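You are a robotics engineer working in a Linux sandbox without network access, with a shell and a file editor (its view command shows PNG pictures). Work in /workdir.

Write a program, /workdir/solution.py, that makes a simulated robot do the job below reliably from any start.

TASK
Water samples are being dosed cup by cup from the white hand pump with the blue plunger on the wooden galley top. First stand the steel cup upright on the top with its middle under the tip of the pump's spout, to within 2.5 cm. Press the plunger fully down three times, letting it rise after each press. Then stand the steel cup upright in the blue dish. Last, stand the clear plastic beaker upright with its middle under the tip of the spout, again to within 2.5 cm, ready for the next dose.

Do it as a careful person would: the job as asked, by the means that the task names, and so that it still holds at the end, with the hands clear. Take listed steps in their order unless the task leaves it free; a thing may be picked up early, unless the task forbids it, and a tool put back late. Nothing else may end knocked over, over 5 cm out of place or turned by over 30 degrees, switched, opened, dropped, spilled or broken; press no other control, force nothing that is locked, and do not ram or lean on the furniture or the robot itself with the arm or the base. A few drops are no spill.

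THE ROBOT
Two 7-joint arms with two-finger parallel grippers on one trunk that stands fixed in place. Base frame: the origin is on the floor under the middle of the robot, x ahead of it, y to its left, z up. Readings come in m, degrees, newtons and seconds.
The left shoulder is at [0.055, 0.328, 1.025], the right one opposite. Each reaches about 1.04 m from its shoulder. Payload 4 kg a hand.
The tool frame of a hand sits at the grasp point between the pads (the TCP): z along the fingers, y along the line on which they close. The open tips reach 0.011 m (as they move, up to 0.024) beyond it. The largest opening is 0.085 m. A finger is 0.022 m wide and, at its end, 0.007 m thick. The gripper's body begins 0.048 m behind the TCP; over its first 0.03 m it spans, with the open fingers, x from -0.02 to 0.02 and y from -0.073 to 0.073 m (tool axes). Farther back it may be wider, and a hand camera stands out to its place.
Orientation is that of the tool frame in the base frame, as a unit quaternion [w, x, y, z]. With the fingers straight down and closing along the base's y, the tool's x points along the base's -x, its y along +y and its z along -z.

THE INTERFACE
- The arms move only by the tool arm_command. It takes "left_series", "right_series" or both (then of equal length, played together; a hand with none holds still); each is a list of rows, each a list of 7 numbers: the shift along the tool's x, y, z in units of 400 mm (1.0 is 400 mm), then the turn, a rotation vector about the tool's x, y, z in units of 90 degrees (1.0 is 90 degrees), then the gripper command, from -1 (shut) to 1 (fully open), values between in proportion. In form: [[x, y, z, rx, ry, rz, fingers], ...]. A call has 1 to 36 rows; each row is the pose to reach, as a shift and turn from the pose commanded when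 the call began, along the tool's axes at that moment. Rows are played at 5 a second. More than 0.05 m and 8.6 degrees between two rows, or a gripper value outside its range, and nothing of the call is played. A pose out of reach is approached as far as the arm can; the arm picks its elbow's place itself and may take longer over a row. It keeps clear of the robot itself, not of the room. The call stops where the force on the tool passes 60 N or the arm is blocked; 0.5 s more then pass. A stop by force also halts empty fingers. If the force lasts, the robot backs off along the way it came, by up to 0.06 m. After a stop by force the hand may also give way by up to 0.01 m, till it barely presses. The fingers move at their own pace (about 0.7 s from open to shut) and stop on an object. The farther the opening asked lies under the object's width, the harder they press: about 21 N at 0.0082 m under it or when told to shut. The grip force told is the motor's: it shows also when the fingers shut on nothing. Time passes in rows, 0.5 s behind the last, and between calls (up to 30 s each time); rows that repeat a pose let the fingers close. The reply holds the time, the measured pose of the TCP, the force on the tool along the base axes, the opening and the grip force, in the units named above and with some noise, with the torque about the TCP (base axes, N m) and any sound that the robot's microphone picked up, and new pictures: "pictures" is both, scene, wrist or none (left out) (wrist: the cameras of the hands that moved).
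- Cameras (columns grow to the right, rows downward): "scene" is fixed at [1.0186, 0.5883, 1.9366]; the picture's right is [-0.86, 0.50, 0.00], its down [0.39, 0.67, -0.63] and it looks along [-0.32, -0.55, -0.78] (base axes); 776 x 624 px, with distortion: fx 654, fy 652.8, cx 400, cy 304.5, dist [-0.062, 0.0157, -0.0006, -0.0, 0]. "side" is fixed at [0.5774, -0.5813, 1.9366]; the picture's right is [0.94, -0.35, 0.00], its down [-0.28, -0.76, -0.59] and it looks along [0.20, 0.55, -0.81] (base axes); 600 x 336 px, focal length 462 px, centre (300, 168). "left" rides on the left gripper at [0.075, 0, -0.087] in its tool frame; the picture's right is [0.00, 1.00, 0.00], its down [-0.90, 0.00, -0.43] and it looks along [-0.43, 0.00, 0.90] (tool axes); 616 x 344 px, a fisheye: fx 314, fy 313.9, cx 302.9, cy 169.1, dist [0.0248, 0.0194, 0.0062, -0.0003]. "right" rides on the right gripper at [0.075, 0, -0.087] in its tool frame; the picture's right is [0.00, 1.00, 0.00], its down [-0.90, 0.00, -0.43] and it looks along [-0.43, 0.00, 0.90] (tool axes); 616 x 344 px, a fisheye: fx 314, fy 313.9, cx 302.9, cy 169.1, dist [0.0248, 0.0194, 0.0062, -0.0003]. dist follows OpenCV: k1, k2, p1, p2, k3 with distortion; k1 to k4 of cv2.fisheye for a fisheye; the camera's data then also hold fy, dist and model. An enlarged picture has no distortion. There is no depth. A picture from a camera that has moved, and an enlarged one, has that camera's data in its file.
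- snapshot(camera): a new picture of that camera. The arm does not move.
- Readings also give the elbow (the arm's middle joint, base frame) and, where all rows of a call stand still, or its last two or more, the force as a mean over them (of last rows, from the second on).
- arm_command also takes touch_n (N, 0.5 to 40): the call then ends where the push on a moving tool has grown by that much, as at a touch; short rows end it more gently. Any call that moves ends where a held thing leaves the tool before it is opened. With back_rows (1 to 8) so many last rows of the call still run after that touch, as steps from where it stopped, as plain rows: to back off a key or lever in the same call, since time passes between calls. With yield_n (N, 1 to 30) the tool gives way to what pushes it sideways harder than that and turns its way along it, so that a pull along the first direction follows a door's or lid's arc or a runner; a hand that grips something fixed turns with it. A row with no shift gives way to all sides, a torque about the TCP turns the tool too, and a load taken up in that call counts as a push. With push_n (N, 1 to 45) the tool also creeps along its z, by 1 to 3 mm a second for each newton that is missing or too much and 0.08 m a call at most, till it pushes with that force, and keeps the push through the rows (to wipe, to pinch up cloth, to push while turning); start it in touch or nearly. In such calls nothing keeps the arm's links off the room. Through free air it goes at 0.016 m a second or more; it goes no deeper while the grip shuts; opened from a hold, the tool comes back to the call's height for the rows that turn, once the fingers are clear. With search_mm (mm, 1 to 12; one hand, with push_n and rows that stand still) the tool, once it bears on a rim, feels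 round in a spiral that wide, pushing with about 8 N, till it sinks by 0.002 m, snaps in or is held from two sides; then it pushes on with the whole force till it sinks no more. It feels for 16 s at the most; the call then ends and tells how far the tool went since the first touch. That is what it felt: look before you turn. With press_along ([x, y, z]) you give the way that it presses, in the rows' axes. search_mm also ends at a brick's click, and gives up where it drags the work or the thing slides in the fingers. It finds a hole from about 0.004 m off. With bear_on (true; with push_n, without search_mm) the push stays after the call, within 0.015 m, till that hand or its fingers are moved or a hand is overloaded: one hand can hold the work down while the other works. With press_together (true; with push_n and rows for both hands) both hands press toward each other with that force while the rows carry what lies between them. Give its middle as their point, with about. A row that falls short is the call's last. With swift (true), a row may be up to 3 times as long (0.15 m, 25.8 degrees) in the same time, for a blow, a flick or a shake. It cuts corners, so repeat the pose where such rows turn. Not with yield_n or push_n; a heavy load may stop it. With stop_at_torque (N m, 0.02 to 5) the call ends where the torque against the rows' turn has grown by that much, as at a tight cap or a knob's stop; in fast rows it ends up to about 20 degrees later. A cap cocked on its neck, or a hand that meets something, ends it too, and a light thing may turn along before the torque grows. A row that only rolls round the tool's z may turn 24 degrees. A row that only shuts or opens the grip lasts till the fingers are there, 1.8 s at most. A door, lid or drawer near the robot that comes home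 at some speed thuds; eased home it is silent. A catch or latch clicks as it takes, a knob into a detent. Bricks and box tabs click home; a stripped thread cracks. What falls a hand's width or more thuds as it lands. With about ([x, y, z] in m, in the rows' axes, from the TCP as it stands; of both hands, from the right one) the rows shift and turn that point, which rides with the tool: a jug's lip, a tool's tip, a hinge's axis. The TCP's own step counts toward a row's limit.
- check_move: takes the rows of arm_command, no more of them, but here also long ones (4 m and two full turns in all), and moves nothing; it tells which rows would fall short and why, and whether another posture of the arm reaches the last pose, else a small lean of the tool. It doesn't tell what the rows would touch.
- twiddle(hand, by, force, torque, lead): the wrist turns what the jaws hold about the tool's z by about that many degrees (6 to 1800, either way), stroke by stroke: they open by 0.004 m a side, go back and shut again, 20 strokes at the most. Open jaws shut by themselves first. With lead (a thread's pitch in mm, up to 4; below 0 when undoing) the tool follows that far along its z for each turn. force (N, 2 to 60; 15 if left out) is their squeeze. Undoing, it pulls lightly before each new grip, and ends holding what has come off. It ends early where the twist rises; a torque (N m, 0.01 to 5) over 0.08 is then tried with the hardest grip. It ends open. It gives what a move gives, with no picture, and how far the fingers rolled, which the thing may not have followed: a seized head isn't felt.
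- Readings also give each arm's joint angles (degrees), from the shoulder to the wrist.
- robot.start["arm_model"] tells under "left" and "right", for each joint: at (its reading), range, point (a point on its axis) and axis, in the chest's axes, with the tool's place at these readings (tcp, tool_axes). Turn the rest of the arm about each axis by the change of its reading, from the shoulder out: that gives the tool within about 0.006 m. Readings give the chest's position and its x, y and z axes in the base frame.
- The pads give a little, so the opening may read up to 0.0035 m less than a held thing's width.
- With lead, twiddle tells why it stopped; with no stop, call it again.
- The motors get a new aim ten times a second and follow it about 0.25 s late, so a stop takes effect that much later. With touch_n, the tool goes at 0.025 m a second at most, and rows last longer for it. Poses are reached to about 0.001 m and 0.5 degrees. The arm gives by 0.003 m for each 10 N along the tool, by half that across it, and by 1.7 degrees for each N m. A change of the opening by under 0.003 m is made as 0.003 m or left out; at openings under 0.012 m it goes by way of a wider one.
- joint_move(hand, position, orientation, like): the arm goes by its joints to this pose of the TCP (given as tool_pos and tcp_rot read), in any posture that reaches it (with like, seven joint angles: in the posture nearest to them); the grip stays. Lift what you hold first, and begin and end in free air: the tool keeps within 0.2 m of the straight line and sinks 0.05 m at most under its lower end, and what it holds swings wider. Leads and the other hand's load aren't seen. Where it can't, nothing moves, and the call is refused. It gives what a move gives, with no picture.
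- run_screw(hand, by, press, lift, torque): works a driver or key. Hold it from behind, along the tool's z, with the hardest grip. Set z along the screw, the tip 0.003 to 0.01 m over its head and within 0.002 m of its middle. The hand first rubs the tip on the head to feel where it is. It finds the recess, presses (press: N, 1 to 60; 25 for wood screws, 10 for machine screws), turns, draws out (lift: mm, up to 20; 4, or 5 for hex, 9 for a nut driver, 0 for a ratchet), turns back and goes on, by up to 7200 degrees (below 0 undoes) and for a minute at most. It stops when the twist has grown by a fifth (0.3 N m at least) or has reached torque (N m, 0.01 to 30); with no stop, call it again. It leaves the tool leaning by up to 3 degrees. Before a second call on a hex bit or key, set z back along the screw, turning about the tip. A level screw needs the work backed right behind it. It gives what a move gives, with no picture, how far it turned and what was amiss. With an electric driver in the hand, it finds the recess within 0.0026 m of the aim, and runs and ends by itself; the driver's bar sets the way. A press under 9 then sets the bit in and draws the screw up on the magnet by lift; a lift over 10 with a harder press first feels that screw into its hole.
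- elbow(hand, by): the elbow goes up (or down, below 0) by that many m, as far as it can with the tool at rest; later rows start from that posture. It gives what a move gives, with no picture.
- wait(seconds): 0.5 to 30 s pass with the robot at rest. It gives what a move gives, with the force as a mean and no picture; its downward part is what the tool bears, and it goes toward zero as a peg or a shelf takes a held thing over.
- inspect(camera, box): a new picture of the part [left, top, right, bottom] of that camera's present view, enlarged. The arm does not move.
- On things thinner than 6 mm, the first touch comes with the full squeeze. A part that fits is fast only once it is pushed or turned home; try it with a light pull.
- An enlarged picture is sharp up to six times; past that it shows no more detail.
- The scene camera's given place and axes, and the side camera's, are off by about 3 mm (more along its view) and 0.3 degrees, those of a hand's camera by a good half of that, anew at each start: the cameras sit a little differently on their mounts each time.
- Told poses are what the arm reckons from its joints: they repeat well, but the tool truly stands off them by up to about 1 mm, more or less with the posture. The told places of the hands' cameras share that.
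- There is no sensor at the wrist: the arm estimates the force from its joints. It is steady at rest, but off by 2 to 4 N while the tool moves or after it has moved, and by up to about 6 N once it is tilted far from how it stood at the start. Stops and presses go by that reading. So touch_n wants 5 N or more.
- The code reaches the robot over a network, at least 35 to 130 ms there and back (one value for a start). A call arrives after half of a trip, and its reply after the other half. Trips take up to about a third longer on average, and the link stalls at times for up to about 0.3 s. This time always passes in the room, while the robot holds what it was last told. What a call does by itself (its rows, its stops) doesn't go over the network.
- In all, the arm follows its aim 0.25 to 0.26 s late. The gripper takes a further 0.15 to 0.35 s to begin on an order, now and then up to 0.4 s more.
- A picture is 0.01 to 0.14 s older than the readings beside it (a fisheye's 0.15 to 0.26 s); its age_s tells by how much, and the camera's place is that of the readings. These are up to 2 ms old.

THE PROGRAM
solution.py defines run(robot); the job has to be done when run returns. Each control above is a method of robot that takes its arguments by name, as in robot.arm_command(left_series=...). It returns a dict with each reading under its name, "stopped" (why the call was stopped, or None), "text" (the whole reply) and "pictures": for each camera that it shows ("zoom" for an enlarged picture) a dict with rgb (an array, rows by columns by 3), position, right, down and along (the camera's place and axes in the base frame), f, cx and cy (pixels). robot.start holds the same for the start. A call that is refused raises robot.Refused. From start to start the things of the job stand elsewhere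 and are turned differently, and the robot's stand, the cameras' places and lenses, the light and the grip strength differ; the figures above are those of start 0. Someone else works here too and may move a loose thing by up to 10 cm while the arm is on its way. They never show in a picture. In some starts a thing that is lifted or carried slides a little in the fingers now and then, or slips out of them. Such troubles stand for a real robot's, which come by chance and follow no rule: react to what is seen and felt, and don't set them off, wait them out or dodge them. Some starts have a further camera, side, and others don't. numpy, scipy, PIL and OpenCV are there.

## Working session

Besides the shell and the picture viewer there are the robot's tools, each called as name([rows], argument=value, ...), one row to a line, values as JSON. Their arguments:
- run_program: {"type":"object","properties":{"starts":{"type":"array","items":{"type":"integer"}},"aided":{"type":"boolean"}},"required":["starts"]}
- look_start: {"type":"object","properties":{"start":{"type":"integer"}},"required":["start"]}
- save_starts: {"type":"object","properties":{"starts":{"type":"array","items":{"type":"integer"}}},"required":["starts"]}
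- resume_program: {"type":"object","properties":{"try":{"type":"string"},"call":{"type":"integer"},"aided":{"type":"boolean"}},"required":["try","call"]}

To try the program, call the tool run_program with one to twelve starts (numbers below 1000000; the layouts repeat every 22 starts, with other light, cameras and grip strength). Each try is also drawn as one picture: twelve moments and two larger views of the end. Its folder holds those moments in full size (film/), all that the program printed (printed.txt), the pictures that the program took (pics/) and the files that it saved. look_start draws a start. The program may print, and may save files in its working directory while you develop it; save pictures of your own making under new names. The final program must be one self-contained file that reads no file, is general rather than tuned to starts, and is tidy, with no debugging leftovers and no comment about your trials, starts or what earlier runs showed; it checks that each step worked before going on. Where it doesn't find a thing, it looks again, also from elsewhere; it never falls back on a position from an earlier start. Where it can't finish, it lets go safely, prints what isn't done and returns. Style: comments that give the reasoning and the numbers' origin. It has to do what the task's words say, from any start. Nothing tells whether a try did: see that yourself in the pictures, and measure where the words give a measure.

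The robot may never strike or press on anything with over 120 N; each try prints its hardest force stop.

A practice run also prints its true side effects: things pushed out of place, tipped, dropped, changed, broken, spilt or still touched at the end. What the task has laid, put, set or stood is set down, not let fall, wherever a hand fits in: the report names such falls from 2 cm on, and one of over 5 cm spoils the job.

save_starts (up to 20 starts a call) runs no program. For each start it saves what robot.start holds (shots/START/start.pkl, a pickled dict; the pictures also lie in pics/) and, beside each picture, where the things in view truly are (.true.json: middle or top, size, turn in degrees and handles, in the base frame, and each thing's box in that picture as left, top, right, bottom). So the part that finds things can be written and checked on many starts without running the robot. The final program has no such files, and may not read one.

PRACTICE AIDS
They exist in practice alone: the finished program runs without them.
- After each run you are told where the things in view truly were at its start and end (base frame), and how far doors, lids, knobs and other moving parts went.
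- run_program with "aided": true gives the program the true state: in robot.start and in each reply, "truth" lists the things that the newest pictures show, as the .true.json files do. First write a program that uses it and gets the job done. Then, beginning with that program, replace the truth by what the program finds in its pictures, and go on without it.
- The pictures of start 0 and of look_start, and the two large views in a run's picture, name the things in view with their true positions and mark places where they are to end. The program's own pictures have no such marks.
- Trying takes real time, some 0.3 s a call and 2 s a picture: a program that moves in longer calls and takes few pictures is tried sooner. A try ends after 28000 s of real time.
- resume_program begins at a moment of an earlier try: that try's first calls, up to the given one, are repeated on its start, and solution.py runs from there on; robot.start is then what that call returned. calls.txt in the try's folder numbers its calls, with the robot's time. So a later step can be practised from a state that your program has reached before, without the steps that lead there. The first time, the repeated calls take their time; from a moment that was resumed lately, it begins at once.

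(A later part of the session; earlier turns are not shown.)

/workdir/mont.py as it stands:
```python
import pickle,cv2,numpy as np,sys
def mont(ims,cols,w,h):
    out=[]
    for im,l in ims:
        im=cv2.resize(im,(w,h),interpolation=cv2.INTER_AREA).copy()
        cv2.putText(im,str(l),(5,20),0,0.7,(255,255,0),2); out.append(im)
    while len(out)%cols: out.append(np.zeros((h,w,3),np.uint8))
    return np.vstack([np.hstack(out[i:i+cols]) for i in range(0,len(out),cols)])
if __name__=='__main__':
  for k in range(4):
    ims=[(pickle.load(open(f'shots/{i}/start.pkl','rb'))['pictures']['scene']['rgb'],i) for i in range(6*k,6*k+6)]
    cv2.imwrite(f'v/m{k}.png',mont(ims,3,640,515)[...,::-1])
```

View /workdir/v/m0.png

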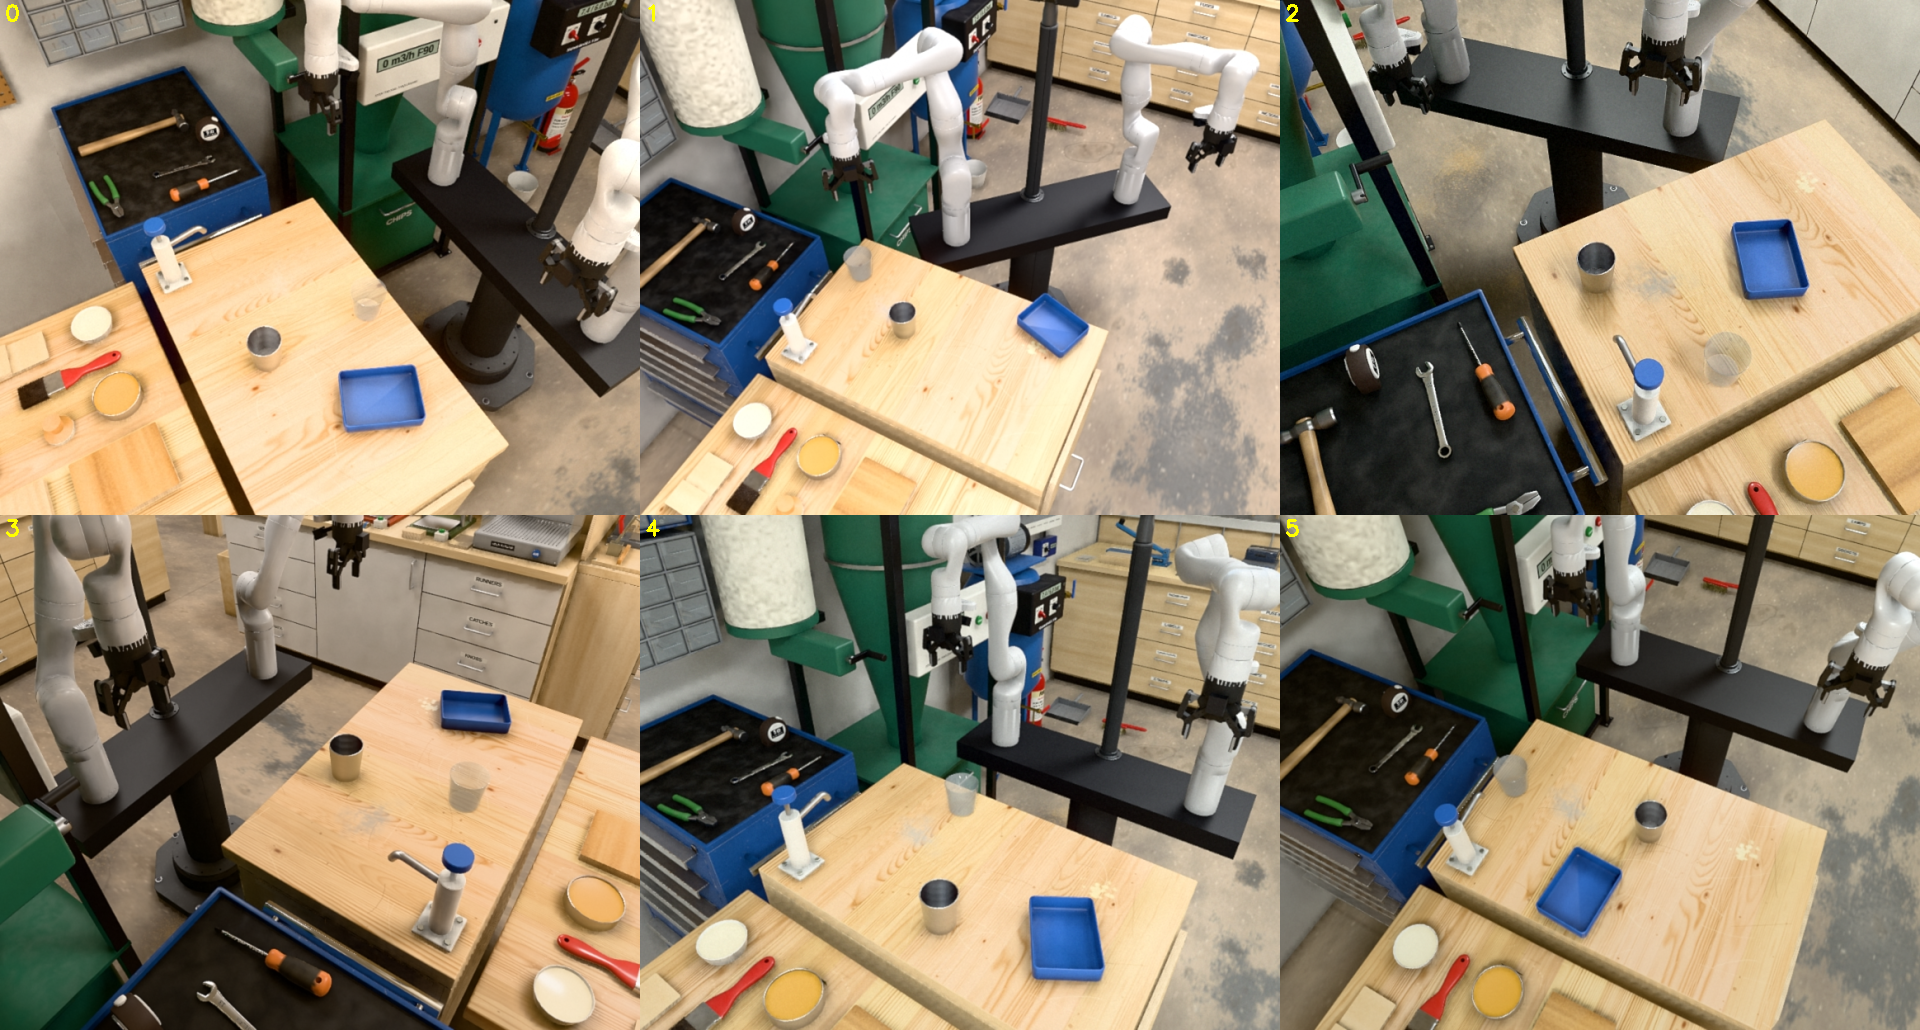

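View /workdir/v/m1.png

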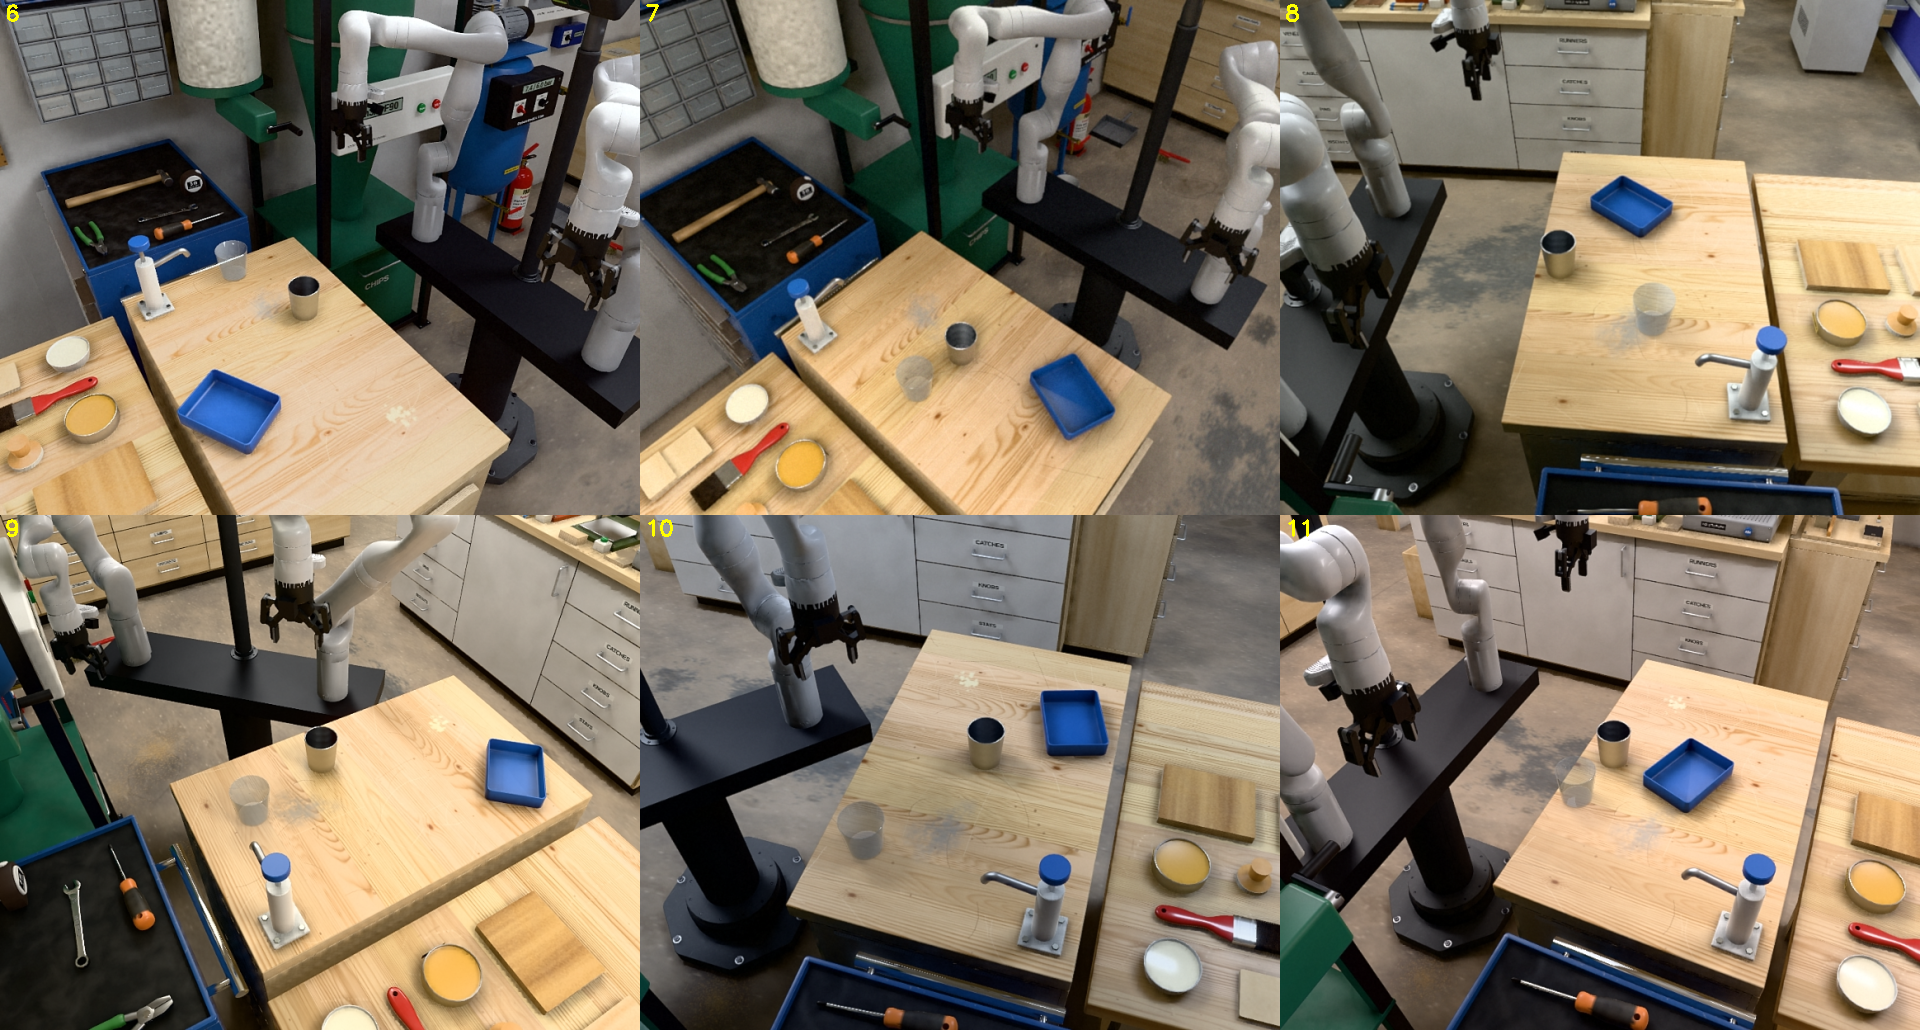

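```bash
cd /workdir; cat > crops.py <<'E'
import pickle,cv2,numpy as np,json
from mont import mont
def crop(rgb,c,r):
    x,y=int(c[0]),int(c[1]); p=cv2.copyMakeBorder(rgb,r,r,r,r,cv2.BORDER_CONSTANT); return p[y:y+2*r,x:x+2*r]
for name,out,r,dy in [('galley pump plunger','p',80,40),('mixing beaker','b',50,0),('steel cup','c',50,0)]:
    ims=[]
    for i in range(40):
        s=pickle.load(open(f'shots/{i}/start.pkl','rb'))
        t=[t for t in json.load(open(f'shots/{i}/pics/000_scene.true.json'))['things'] if t['name']==name]
        if not t: print(i,name,'missing'); continue
        b=t[0]['box']
        ims.append((cv2.resize(crop(s['pictures']['scene']['rgb'],((b[0]+b[2])/2,(b[1]+b[3])/2+dy),r),(400,400),interpolation=cv2.INTER_CUBIC),i))
    if out=='p': cv2.imwrite(f'v/{out}.png',mont(ims[:12],4,400,400)[...,::-1])
    else: cv2.imwrite(f'v/{out}.png',mont(ims,8,200,200)[...,::-1])
E
python3 crops.py
```

```text
(no output)
```

View /workdir/v/p.png

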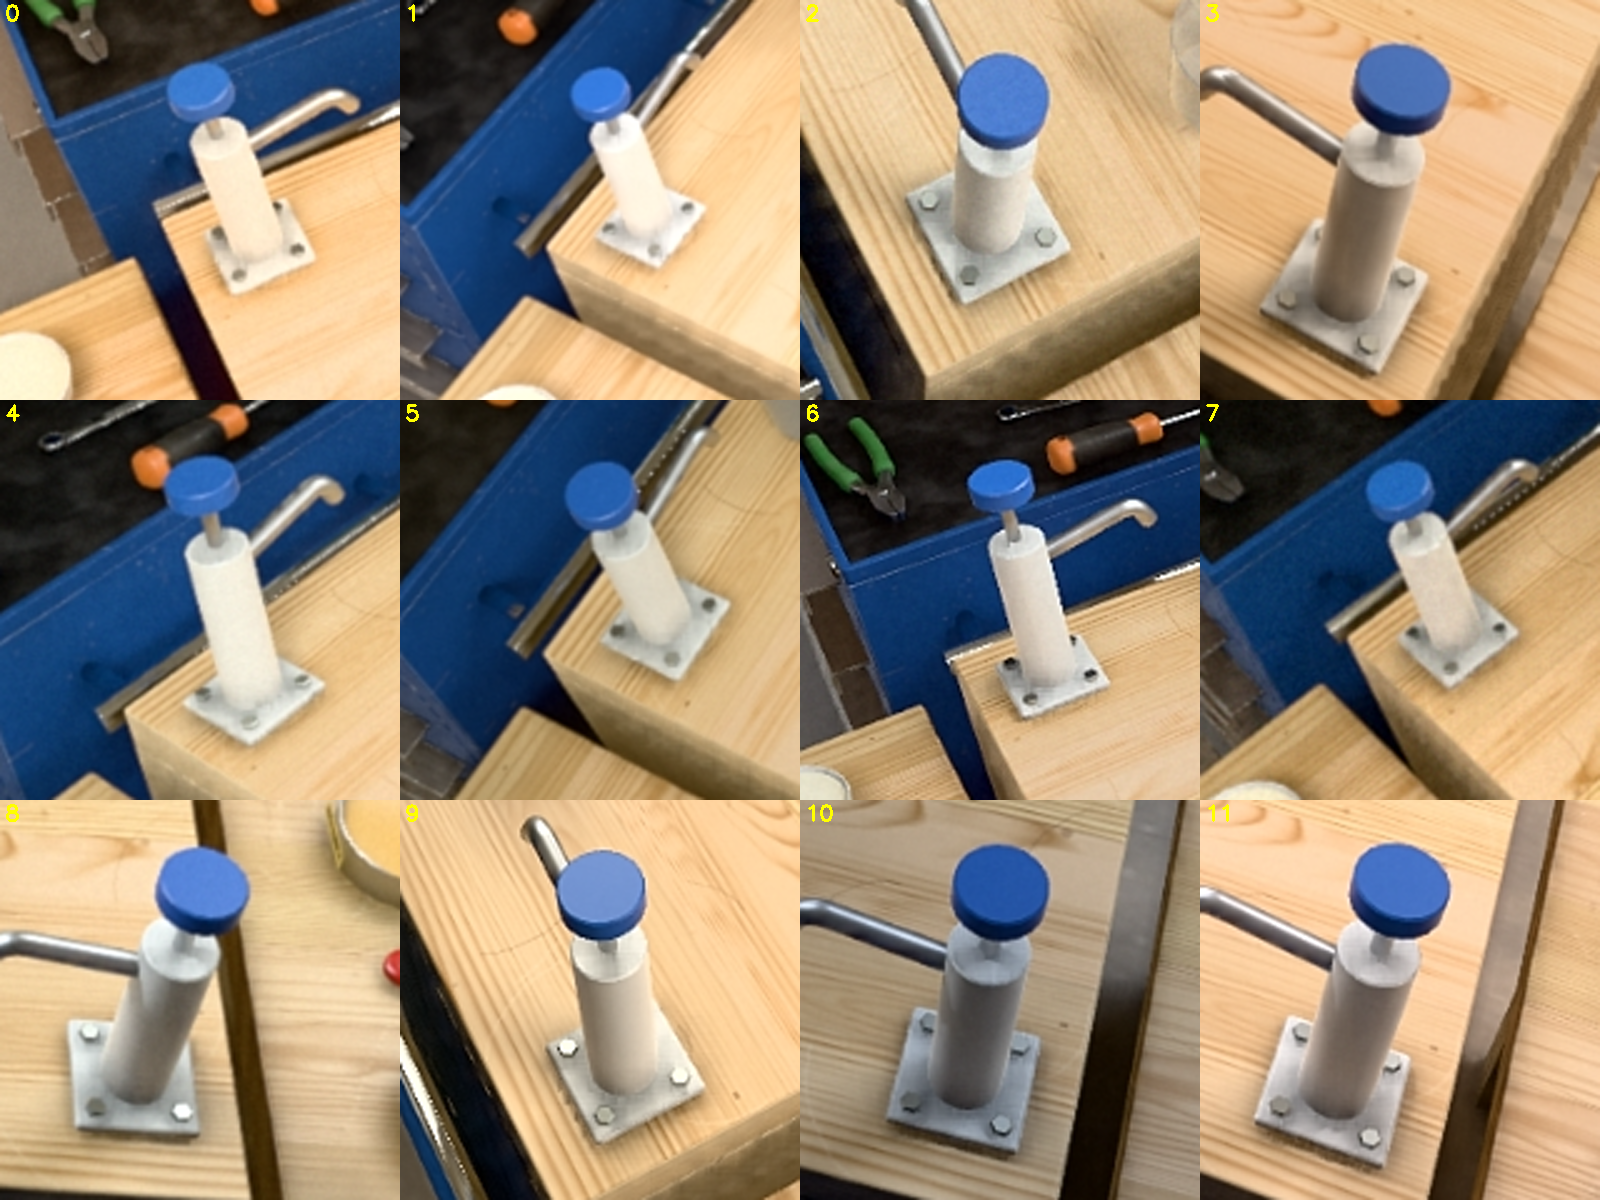

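View /workdir/v/b.png

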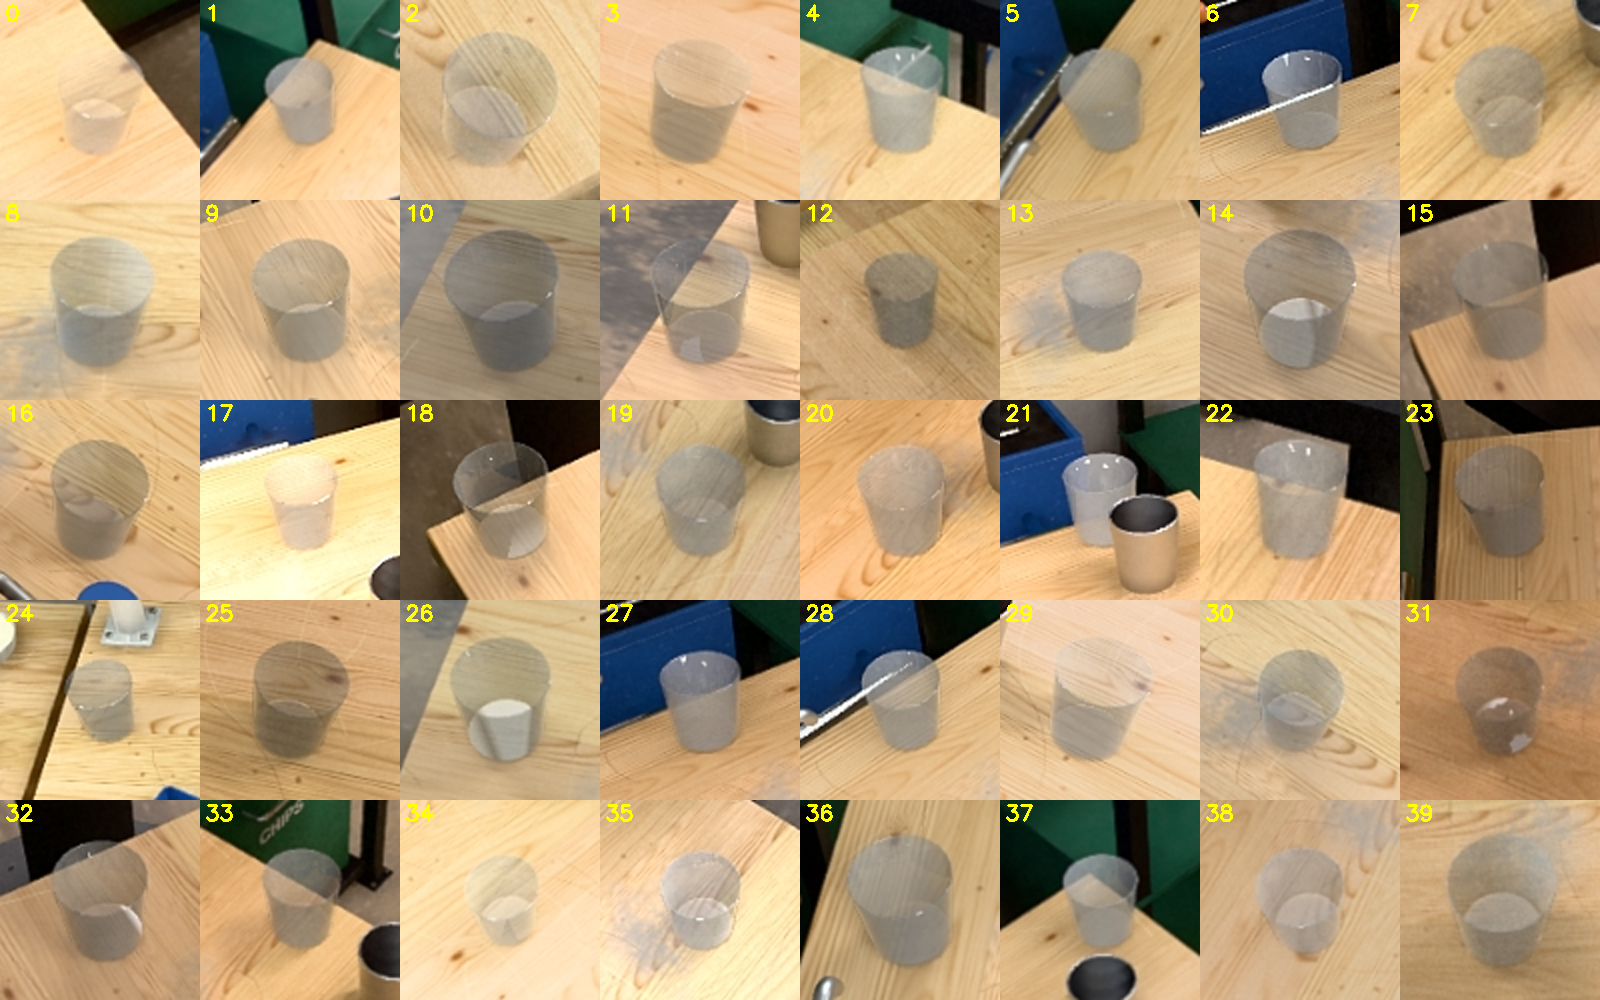

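```bash
cd /workdir; cat > solution.py <<'E'
import numpy as np, pickle
def run(robot):
    s=robot.start
    print(s['truth'])
    out=[]
    def proj(p,P):
        d=np.array(P)-p['position']; z=d@p['along']
        return p['cx']+p['f']*(d@p['right'])/z, p['cy']+p['f']*(d@p['down'])/z
    tr=s['truth']
    th={t['name']:t for t in (tr['things'] if isinstance(tr,dict) else tr)}
    for cam in ['scene','side']:
        p=s['pictures'][cam]
        for n,off,r in [('galley pump plunger',(-0.04,0,-0.09),0.15),('steel cup',(0,0,0),0.07),('mixing beaker',(0,0,0),0.07),('weighing dish',(0,0,0),0.12)]:
            P=np.array(th[n]['centre'])+off
            u,v=proj(p,P); k=r*p['f']/np.linalg.norm(P-p['position'])
            try:
                z=robot.inspect(camera=cam,box=[int(u-k),int(v-k),int(u+k),int(v+k)])
                q=z['pictures']['zoom']; print(cam,n,[int(u-k),int(v-k),int(u+k),int(v+k)],{a:(b if a!='rgb' else b.shape) for a,b in q.items()}, z['time'])
                out.append((cam,n,q))
            except robot.Refused as e: print('refused',e)
    print(z['text'])
    pickle.dump(out,open('zooms.pkl','wb'))
E
```

```text
(no output)
```

run_program(starts=[8], aided=true)

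```text
start 8: the program crashed; ended at 0 s after 1 calls; force stops 0; side effects: none; picture: runs/003_start8/film.png
truly, at the start (base frame, m): steel cup middle [0.592, -0.01, 0.94], turned -36.0 degrees; galley top top [0.78, 0.02, 0.9], turned -90.0 degrees; galley pump plunger middle [0.96, -0.3, 1.084], slid to -0.0 (shut 0.0, open 0.03); weighing dish middle [0.732, 0.185, 0.917], turned -127.0 degrees; mixing beaker middle [0.789, -0.139, 0.938], turned 56.0 degrees; filter cleaning crank middle [0.443, -0.568, 1.125], turned to 0.0 degrees (shut 0.0, open 360.0)
truly, at the end (base frame, m): steel cup middle [0.592, -0.01, 0.94], turned -36.0 degrees; galley top top [0.78, 0.02, 0.9], turned -90.0 degrees; galley pump plunger middle [0.96, -0.3, 1.084], slid to -0.0 (shut 0.0, open 0.03); weighing dish middle [0.732, 0.185, 0.917], turned -127.0 degrees; mixing beaker middle [0.789, -0.139, 0.938], turned 56.0 degrees; filter cleaning crank middle [0.443, -0.568, 1.125], turned to 0.0 degrees (shut 0.0, open 360.0)
truly, parts that move: galley pump plunger slides from 0 (shut) to 30 (open) mm: -0 at the start, -0 to -0 on the way, -0 at the end; filter cleaning crank turns from 0 (shut) to 360 (open) degrees: 0 at the start, 0 to 0 on the way, 0 at the end
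[{'name': 'steel cup', 'centre': [0.592, -0.01, 0.94], 'size': [0.072, 0.07, 0.08], 'yaw': -36.0, 'tilt': 0, 'foot_top_z': [0.9, 0.98]}, {'name': 'galley top', 'top': [0.78, 0.02, 0.9], 'size': [0.72, 0.42], 'yaw': -90.0}, {'name': 'galley pump plunger', 'centre': [0.96, -0.3, 1.084], 'handles': [[0.96, -0.3, 1.095]], 'moves': 'slides', 'axis': [0.0, 0.0, -1.0], 'now': -0.0, 'shut_open': [0.0, 0.03]}, {'name': 'weighing dish', 'centre': [0.732, 0.185, 0.917], 'size': [0.12, 0.16, 0.035], 'yaw': -127.0, 'tilt': 0, 'foot_top_z': [0.9, 0.935]}, {'name': 'mixing beaker', 'centre': [0.789, -0.139, 0.938], 'size': [0.08, 0.078, 0.075], 'yaw': 56.0, 'tilt': 0, 'foot_top_z': [0.9, 0.975]}, {'name': 'filter cleaning crank', 'centre': [0.443, -0.568, 1.125], 'handles': [[0.42, -0.542, 1.125]], 'moves': 'turns', 'axis': [0.0, -1.0, 0.0], 'pivot': [0.48, -0.6, 1.125], 'now': 0.0, 'shut_open': [0.0, 360.0]}]
Traceback (most recent call last):
  File "solution.py", line 18, in run
    q=z['pictures']['zoom']; print(cam,n,[int(u-k),int(v-k),int(u+k),int(v+k)],{a:(b if a!='rgb' else b.shape) for a,b in q.items()}, z['time'])
                                                                                                                                      ~^^^^^^^^
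KeyError: 'time'
```

```bash
cd /workdir; cat > kin.py <<'E'
import numpy as np
from scipy.spatial.transform import Rotation as Rot
def rotm(a,t):
    K=np.array([[0,-a[2],a[1]],[a[2],0,-a[0]],[-a[1],a[0],0]])
    return np.eye(3)+np.sin(t)*K+(1-np.cos(t))*K@K
class Kin:
    def __init__(s,start,hand):
        m=start['arm_model'][hand]; A=np.array(start['chest axes']).T; c=np.array(start['chest position'])
        s.q0=np.radians(m['at']); s.lim=np.radians(m['range'])
        s.p=np.array(m['point'])@A.T+c; s.a=np.array(m['axis'])@A.T; s.a/=np.linalg.norm(s.a,axis=1)[:,None]
        s.t=A@np.array(m['tcp'])+c; s.R=A@np.array(m['tool_axes']).T
    def fk(s,q):
        R=np.eye(3); T=np.zeros(3); P=[];Ax=[]
        for i in range(7):
            p=R@s.p[i]+T; a=R@s.a[i]; P.append(p);Ax.append(a)
            M=rotm(a,q[i]-s.q0[i]); R=M@R; T=M@(T-p)+p
        return R@s.t+T,R@s.R,np.array(P),np.array(Ax)
    def ik(s,p,R,q,n=100,pull=None):
        q=np.array(q,float)
        for _ in range(n):
            t,Rt,P,A=s.fk(q)
            e=np.r_[p-t,0.3*Rot.from_matrix(R@Rt.T).as_rotvec()]
            J=np.vstack([np.cross(A,t-P).T,0.3*A.T])
            if np.linalg.norm(e)<2e-4: break
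            dq=J.T@np.linalg.solve(J@J.T+1e-4*np.eye(6),e)
            dq*=min(1,0.3/np.abs(dq).max())
            q=np.clip(q+dq,s.lim[:,0],s.lim[:,1])
        return q,np.linalg.norm(e)
def aim(az,dip):
    az,dip=np.radians([az,dip])
    z=np.array([np.cos(az)*np.cos(dip),np.sin(az)*np.cos(dip),-np.sin(dip)])
    x=np.array([np.cos(az)*np.sin(dip),np.sin(az)*np.sin(dip),np.cos(dip)])
    return np.column_stack([x,np.cross(z,x),z])
E
cat > t1.py <<'E'
import pickle,numpy as np
from kin import *
np.set_printoptions(precision=3,suppress=True,linewidth=150)
seen=set()
for i in range(40):
    s=pickle.load(open(f'shots/{i}/start.pkl','rb'))
    for h in ['left','right']:
        key=(h,)+tuple(np.round(np.array(s[h+'_joint angles'])/5))
        if key in seen: continue
        seen.add(key); print(i,h,s[h+'_tool_pos'],s[h+'_tcp_rot'],s[h+'_joint angles'],s[h+'_elbow'])
s=pickle.load(open(f'shots/8/start.pkl','rb'))
for h in ['left','right']:
    k=Kin(s,h)
    for q in [[0]*7,[0,30,0,90,0,-30,0],[0,30,0,90,0,-30,90],[30,30,0,90,0,-30,90],[180,-30,180,90,0,-30,90]]:
        t,R,P,A=k.fk(np.radians(q)); print(h,q,'tcp',t,'x',R[:,0],'z',R[:,2],'elbow',P[3],'wrist',P[5])
E
python3 t1.py; sed -i "s/, z\['time'\])/)/" solution.py
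```

```text
0 left [0.3739, 0.3351, 1.1297] [0.0, 0.0, 1.0, 0.0] [-108.8, -20.0, -78.2, 89.8, -19.6, 94.2, -150.2] [0.0981, 0.185, 1.4181]
0 right [0.4989, -0.3351, 1.1297] [0.001, 0.0, 1.0, 0.0] [37.0, 23.3, 61.3, 72.0, -20.4, 95.8, -159.9] [0.2019, -0.2339, 1.4091]
1 left [0.3736, 0.3351, 1.1294] [0.0, 0.0, 1.0, 0.0] [-109.4, -21.3, -76.9, 89.9, -20.8, 94.8, -148.5] [0.1031, 0.1769, 1.4151]
1 right [0.1636, -0.6555, 1.1294] [0.0, 0.0, 1.0, 0.0] [-98.4, 5.0, -28.6, 86.6, 2.4, 89.0, -110.2] [0.0491, -0.3632, 1.4439]
2 left [0.3748, 0.3359, 1.1293] [0.002, 0.0, 1.0, 0.0] [106.1, -29.8, 68.9, 92.8, 28.0, 97.7, 144.0] [0.1261, 0.5228, 1.3931]
2 right [0.3636, -0.2577, 0.9203] [0.0, -0.001, 1.0, 0.0] [-29.3, 17.5, -52.1, 119.8, 17.9, 50.7, 147.0] [0.163, -0.3961, 1.4281]
3 left [0.3732, 0.3353, 1.1293] [0.0, 0.0, 1.0, 0.0] [107.9, -32.0, 67.3, 92.8, 29.7, 99.3, 141.1] [0.1359, 0.5341, 1.385]
3 right [0.3739, -0.3363, 1.1289] [0.001, 0.001, 1.0, 0.002] [-108.3, -18.7, -79.3, 90.0, -18.5, 93.4, -151.7] [0.0941, -0.193, 1.421]
4 right [0.3736, -0.3353, 1.1293] [0.0, 0.0, 1.0, 0.0] [80.7, -7.4, 74.2, 92.9, 7.1, 89.1, 173.2] [0.062, -0.3791, 1.443]
5 left [0.3736, 0.3354, 1.1292] [0.0, 0.0, 1.0, -0.001] [109.8, -34.3, 65.8, 92.8, 31.5, 100.8, 138.2] [0.147, 0.545, 1.3757]
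6 right [0.3734, -0.3351, 1.1293] [0.001, -0.001, 1.0, 0.0] [-109.2, -21.1, -77.1, 89.8, -20.6, 94.7, -148.8] [0.1019, -0.1779, 1.4149]
7 left [0.3737, 0.3346, 1.1289] [0.0, 0.001, 1.0, 0.0] [-107.7, -17.9, -80.1, 89.9, -17.7, 93.1, -152.8] [0.091, 0.198, 1.4231]
7 right [0.3741, -0.3354, 1.1289] [0.001, 0.001, 1.0, 0.0] [-107.8, -18.1, -79.8, 89.9, -18.0, 93.1, -152.6] [0.0919, -0.1959, 1.423]
8 left [0.3744, 0.335, 1.1296] [0.001, 0.002, 1.0, 0.0] [81.9, 18.5, 109.8, 92.8, -17.5, 93.4, -152.0] [0.0931, 0.194, 1.4218]
8 right [0.3732, -0.3347, 1.129] [-0.001, -0.001, 1.0, 0.0] [104.7, -28.0, 69.9, 92.9, 26.3, 96.8, 146.3] [0.1179, -0.5141, 1.399]
9 left [0.3743, 0.3353, 1.1294] [0.001, 0.0, 1.0, -0.001] [114.8, -39.8, 61.8, 92.7, 35.8, 105.2, 131.2] [0.179, 0.5669, 1.352]
10 left [0.3741, 0.3353, 1.1297] [0.001, 0.0, 1.0, 0.001] [-107.3, -17.1, -80.9, 89.8, -16.8, 92.7, -154.1] [0.0881, 0.2031, 1.4252]
12 left [0.3738, 0.3355, 1.1295] [0.001, 0.0, 1.0, 0.0] [-106.4, -14.3, -83.7, 89.8, -14.2, 91.6, -157.5] [0.0809, 0.2211, 1.4311]
12 right [0.3736, -0.3352, 1.1287] [0.0, -0.001, 1.0, -0.001] [-107.6, -17.4, -80.8, 89.9, -17.1, 92.8, -153.6] [0.0902, -0.201, 1.425]
15 left [0.3733, 0.335, 1.1294] [0.0, 0.0, 1.0, 0.0] [112.2, -36.7, 64.1, 92.8, 33.5, 102.9, 135.0] [0.161, 0.5551, 1.365]
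16 left [0.3732, 0.3356, 1.1295] [0.0, 0.0, 1.0, 0.0] [-106.4, -14.5, -83.3, 89.8, -14.5, 91.8, -157.2] [0.0811, 0.2201, 1.4301]
31 left [0.4994, 0.3347, 1.1294] [0.001, 0.001, 1.0, 0.001] [31.7, 20.8, 50.7, 71.8, -16.0, 94.4, -164.1] [0.1951, 0.2562, 1.416]
32 right [0.3634, -0.2582, 0.9207] [0.002, 0.0, 1.0, -0.002] [-29.2, 17.2, -52.0, 119.9, 17.9, 50.6, 146.9] [0.1612, -0.3952, 1.428]
34 right [0.3735, -0.3352, 1.1294] [0.001, 0.0, 1.0, -0.001] [-63.3, 35.5, -110.6, 89.9, 33.9, 101.9, 136.4] [0.155, -0.5501, 1.371]
left [0, 0, 0, 0, 0, 0, 0] tcp [0.06  0.329 2.069] x [-1. -0.  0.] z [0. 0. 1.] elbow [0.06  0.335 1.445] wrist [0.06  0.329 1.76 ]
left [0, 30, 0, 90, 0, -30, 0] tcp [0.852 0.329 1.232] x [ 0. -0.  1.] z [ 1.  0. -0.] elbow [0.27  0.335 1.389] wrist [0.542 0.329 1.232]
left [0, 30, 0, 90, 0, -30, 90] tcp [0.852 0.329 1.232] x [ 0. -1. -0.] z [ 1.  0. -0.] elbow [0.27  0.335 1.389] wrist [0.542 0.329 1.232]
left [30, 30, 0, 90, 0, -30, 90] tcp [ 0.745 -0.067  1.232] x [-0.5   -0.866 -0.   ] z [ 0.866 -0.5   -0.   ] elbow [0.245 0.229 1.389] wrist [0.477 0.088 1.232]
left [180, -30, 180, 90, 0, -30, 90] tcp [0.852 0.305 1.232] x [ 0. -1. -0.] z [1. 0. 0.] elbow [0.27  0.312 1.389] wrist [0.542 0.305 1.232]
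right [0, 0, 0, 0, 0, 0, 0] tcp [ 0.06  -0.329  2.069] x [-1. -0. -0.] z [-0.  0.  1.] elbow [ 0.06  -0.335  1.446] wrist [ 0.06  -0.329  1.76 ]
right [0, 30, 0, 90, 0, -30, 0] tcp [ 0.852 -0.329  1.232] x [-0. -0.  1.] z [ 1. -0.  0.] elbow [ 0.27  -0.335  1.389] wrist [ 0.542 -0.329  1.232]
right [0, 30, 0, 90, 0, -30, 90] tcp [ 0.852 -0.329  1.232] x [0. 1. 0.] z [ 1. -0.  0.] elbow [ 0.27  -0.335  1.389] wrist [ 0.542 -0.329  1.232]
right [30, 30, 0, 90, 0, -30, 90] tcp [0.745 0.067 1.232] x [-0.5    0.866  0.   ] z [0.866 0.5   0.   ] elbow [ 0.245 -0.229  1.389] wrist [ 0.477 -0.088  1.232]
right [180, -30, 180, 90, 0, -30, 90] tcp [ 0.852 -0.305  1.232] x [0. 1. 0.] z [ 1. -0.  0.] elbow [ 0.27  -0.312  1.389] wrist [ 0.542 -0.305  1.232]
```

run_program(starts=[8], aided=true)

```text
start 8: the program ran to its end; ended at 1 s after 8 calls; force stops 0; side effects: none; picture: runs/004_start8/film.png
truly, at the start (base frame, m): steel cup middle [0.592, -0.01, 0.94], turned -36.0 degrees; galley top top [0.78, 0.02, 0.9], turned -90.0 degrees; galley pump plunger middle [0.96, -0.3, 1.084], slid to -0.0 (shut 0.0, open 0.03); weighing dish middle [0.732, 0.185, 0.917], turned -127.0 degrees; mixing beaker middle [0.789, -0.139, 0.938], turned 56.0 degrees; filter cleaning crank middle [0.443, -0.568, 1.125], turned to 0.0 degrees (shut 0.0, open 360.0)
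truly, at the end (base frame, m): steel cup middle [0.592, -0.01, 0.94], turned -36.0 degrees; galley top top [0.78, 0.02, 0.9], turned -90.0 degrees; galley pump plunger middle [0.96, -0.3, 1.084], slid to -0.0 (shut 0.0, open 0.03); weighing dish middle [0.732, 0.185, 0.917], turned -127.0 degrees; mixing beaker middle [0.789, -0.139, 0.938], turned 56.0 degrees; filter cleaning crank middle [0.443, -0.568, 1.125], turned to 0.0 degrees (shut 0.0, open 360.0)
truly, parts that move: galley pump plunger slides from 0 (shut) to 30 (open) mm: -0 at the start, -0 to -0 on the way, -0 at the end; filter cleaning crank turns from 0 (shut) to 360 (open) degrees: 0 at the start, 0 to 0 on the way, 0 at the end
vot': [0.48, -0.6, 1.125], 'now': 0.0, 'shut_open': [0.0, 360.0]}]
scene galley pump plunger [443, 343, 659, 558] {'position': array([ 0.7531, -0.7987,  1.7678]), 'right': array([0.9975, 0.0704, 0.    ]), 'down': array([ 0.0503, -0.7124, -0.6999]), 'along': array([-0.0493,  0.6982, -0.7142]), 'f': 1915.8, 'cx': -50.0, 'cy': -110.2, 'age_s': 0.102, 'rgb': (628, 776, 3)}
scene steel cup [297, 269, 379, 350] {'position': array([ 0.7531, -0.7987,  1.7678]), 'right': array([0.9975, 0.0704, 0.    ]), 'down': array([ 0.0503, -0.7124, -0.6999]), 'along': array([-0.0493,  0.6982, -0.7142]), 'f': 5183.8, 'cx': 867.8, 'cy': 275.3, 'age_s': 0.078, 'rgb': (628, 776, 3)}
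scene mixing beaker [408, 332, 496, 420] {'position': array([ 0.7531, -0.7987,  1.7678]), 'right': array([0.9975, 0.0704, 0.    ]), 'down': array([ 0.0503, -0.7124, -0.6999]), 'along': array([-0.0493,  0.6982, -0.7142]), 'f': 4760.7, 'cx': 17.8, 'cy': -195.5, 'age_s': 0.077, 'rgb': (628, 776, 3)}
scene weighing dish [363, 187, 486, 311] {'position': array([ 0.7531, -0.7987,  1.7678]), 'right': array([0.9975, 0.0704, 0.    ]), 'down': array([ 0.0503, -0.7124, -0.6999]), 'along': array([-0.0493,  0.6982, -0.7142]), 'f': 3385.5, 'cx': 263.9, 'cy': 595.4, 'age_s': 0.097, 'rgb': (628, 776, 3)}
side galley pump plunger [164, 123, 240, 199] {'position': array([0.9086, 0.8336, 1.73  ]), 'right': array([-0.9482,  0.3178,  0.    ]), 'down': array([ 0.1849,  0.5517, -0.8133]), 'along': array([-0.2585, -0.7711, -0.5819]), 'f': 1506.0, 'cx': 733.3, 'cy': 198.9, 'age_s': 0.103, 'rgb': (336, 600, 3)}
side steel cup [289, 181, 329, 221] {'position': array([0.9086, 0.8336, 1.73  ]), 'right': array([-0.9482,  0.3178,  0.    ]), 'down': array([ 0.1849,  0.5517, -0.8133]), 'along': array([-0.2585, -0.7711, -0.5819]), 'f': 2861.3, 'cx': 224.4, 'cy': -109.2, 'age_s': 0.103, 'rgb': (336, 600, 3)}
side mixing beaker [227, 172, 265, 210] {'position': array([0.9086, 0.8336, 1.73  ]), 'right': array([-0.9482,  0.3178,  0.    ]), 'down': array([ 0.1849,  0.5517, -0.8133]), 'along': array([-0.2585, -0.7711, -0.5819]), 'f': 3011.9, 'cx': 777.5, 'cy': -35.4, 'age_s': 0.079, 'rgb': (336, 600, 3)}
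side weighing dish [248, 219, 325, 297] {'position': array([0.9086, 0.8336, 1.73  ]), 'right': array([-0.9482,  0.3178,  0.    ]), 'down': array([ 0.1849,  0.5517, -0.8133]), 'along': array([-0.2585, -0.7711, -0.5819]), 'f': 1467.3, 'cx': 358.2, 'cy': -219.7, 'age_s': 0.078, 'rgb': (336, 600, 3)}
4.31 times; it has an f, cx and cy of its own
```

```bash
cd /workdir; ls runs/004_start8 runs/004_start8/*/; cat > t2.py <<'E'
import pickle,numpy as np,cv2
from mont import mont
Z=pickle.load(open('runs/004_start8/zooms.pkl','rb'))
cv2.imwrite('v/a.png',mont([(q['rgb'],n) for c,n,q in Z[:4]],2,776,628)[...,::-1])
E
python3 t2.py
```

```text
runs/004_start8:
calls.txt
film
film.png
pics
printed.txt
solution.py
zooms.pkl

runs/004_start8/film/:
00_0s.png
01_0s.png
02_0s.png
03_0s.png
04_0s.png
05_0s.png
06_1s.png
07_1s.png
08_1s.png
09_1s.png
10_1s.png
11_1s.png

runs/004_start8/pics/:
000_left.json
000_left.png
000_right.json
000_right.png
000_scene.json
000_scene.png
000_side.json
000_side.png
001_zoom.json
001_zoom.png
002_zoom.json
002_zoom.png
003_zoom.json
003_zoom.png
004_zoom.json
004_zoom.png
005_zoom.json
005_zoom.png
006_zoom.json
006_zoom.png
007_zoom.json
007_zoom.png
008_zoom.json
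008_zoom.png
```

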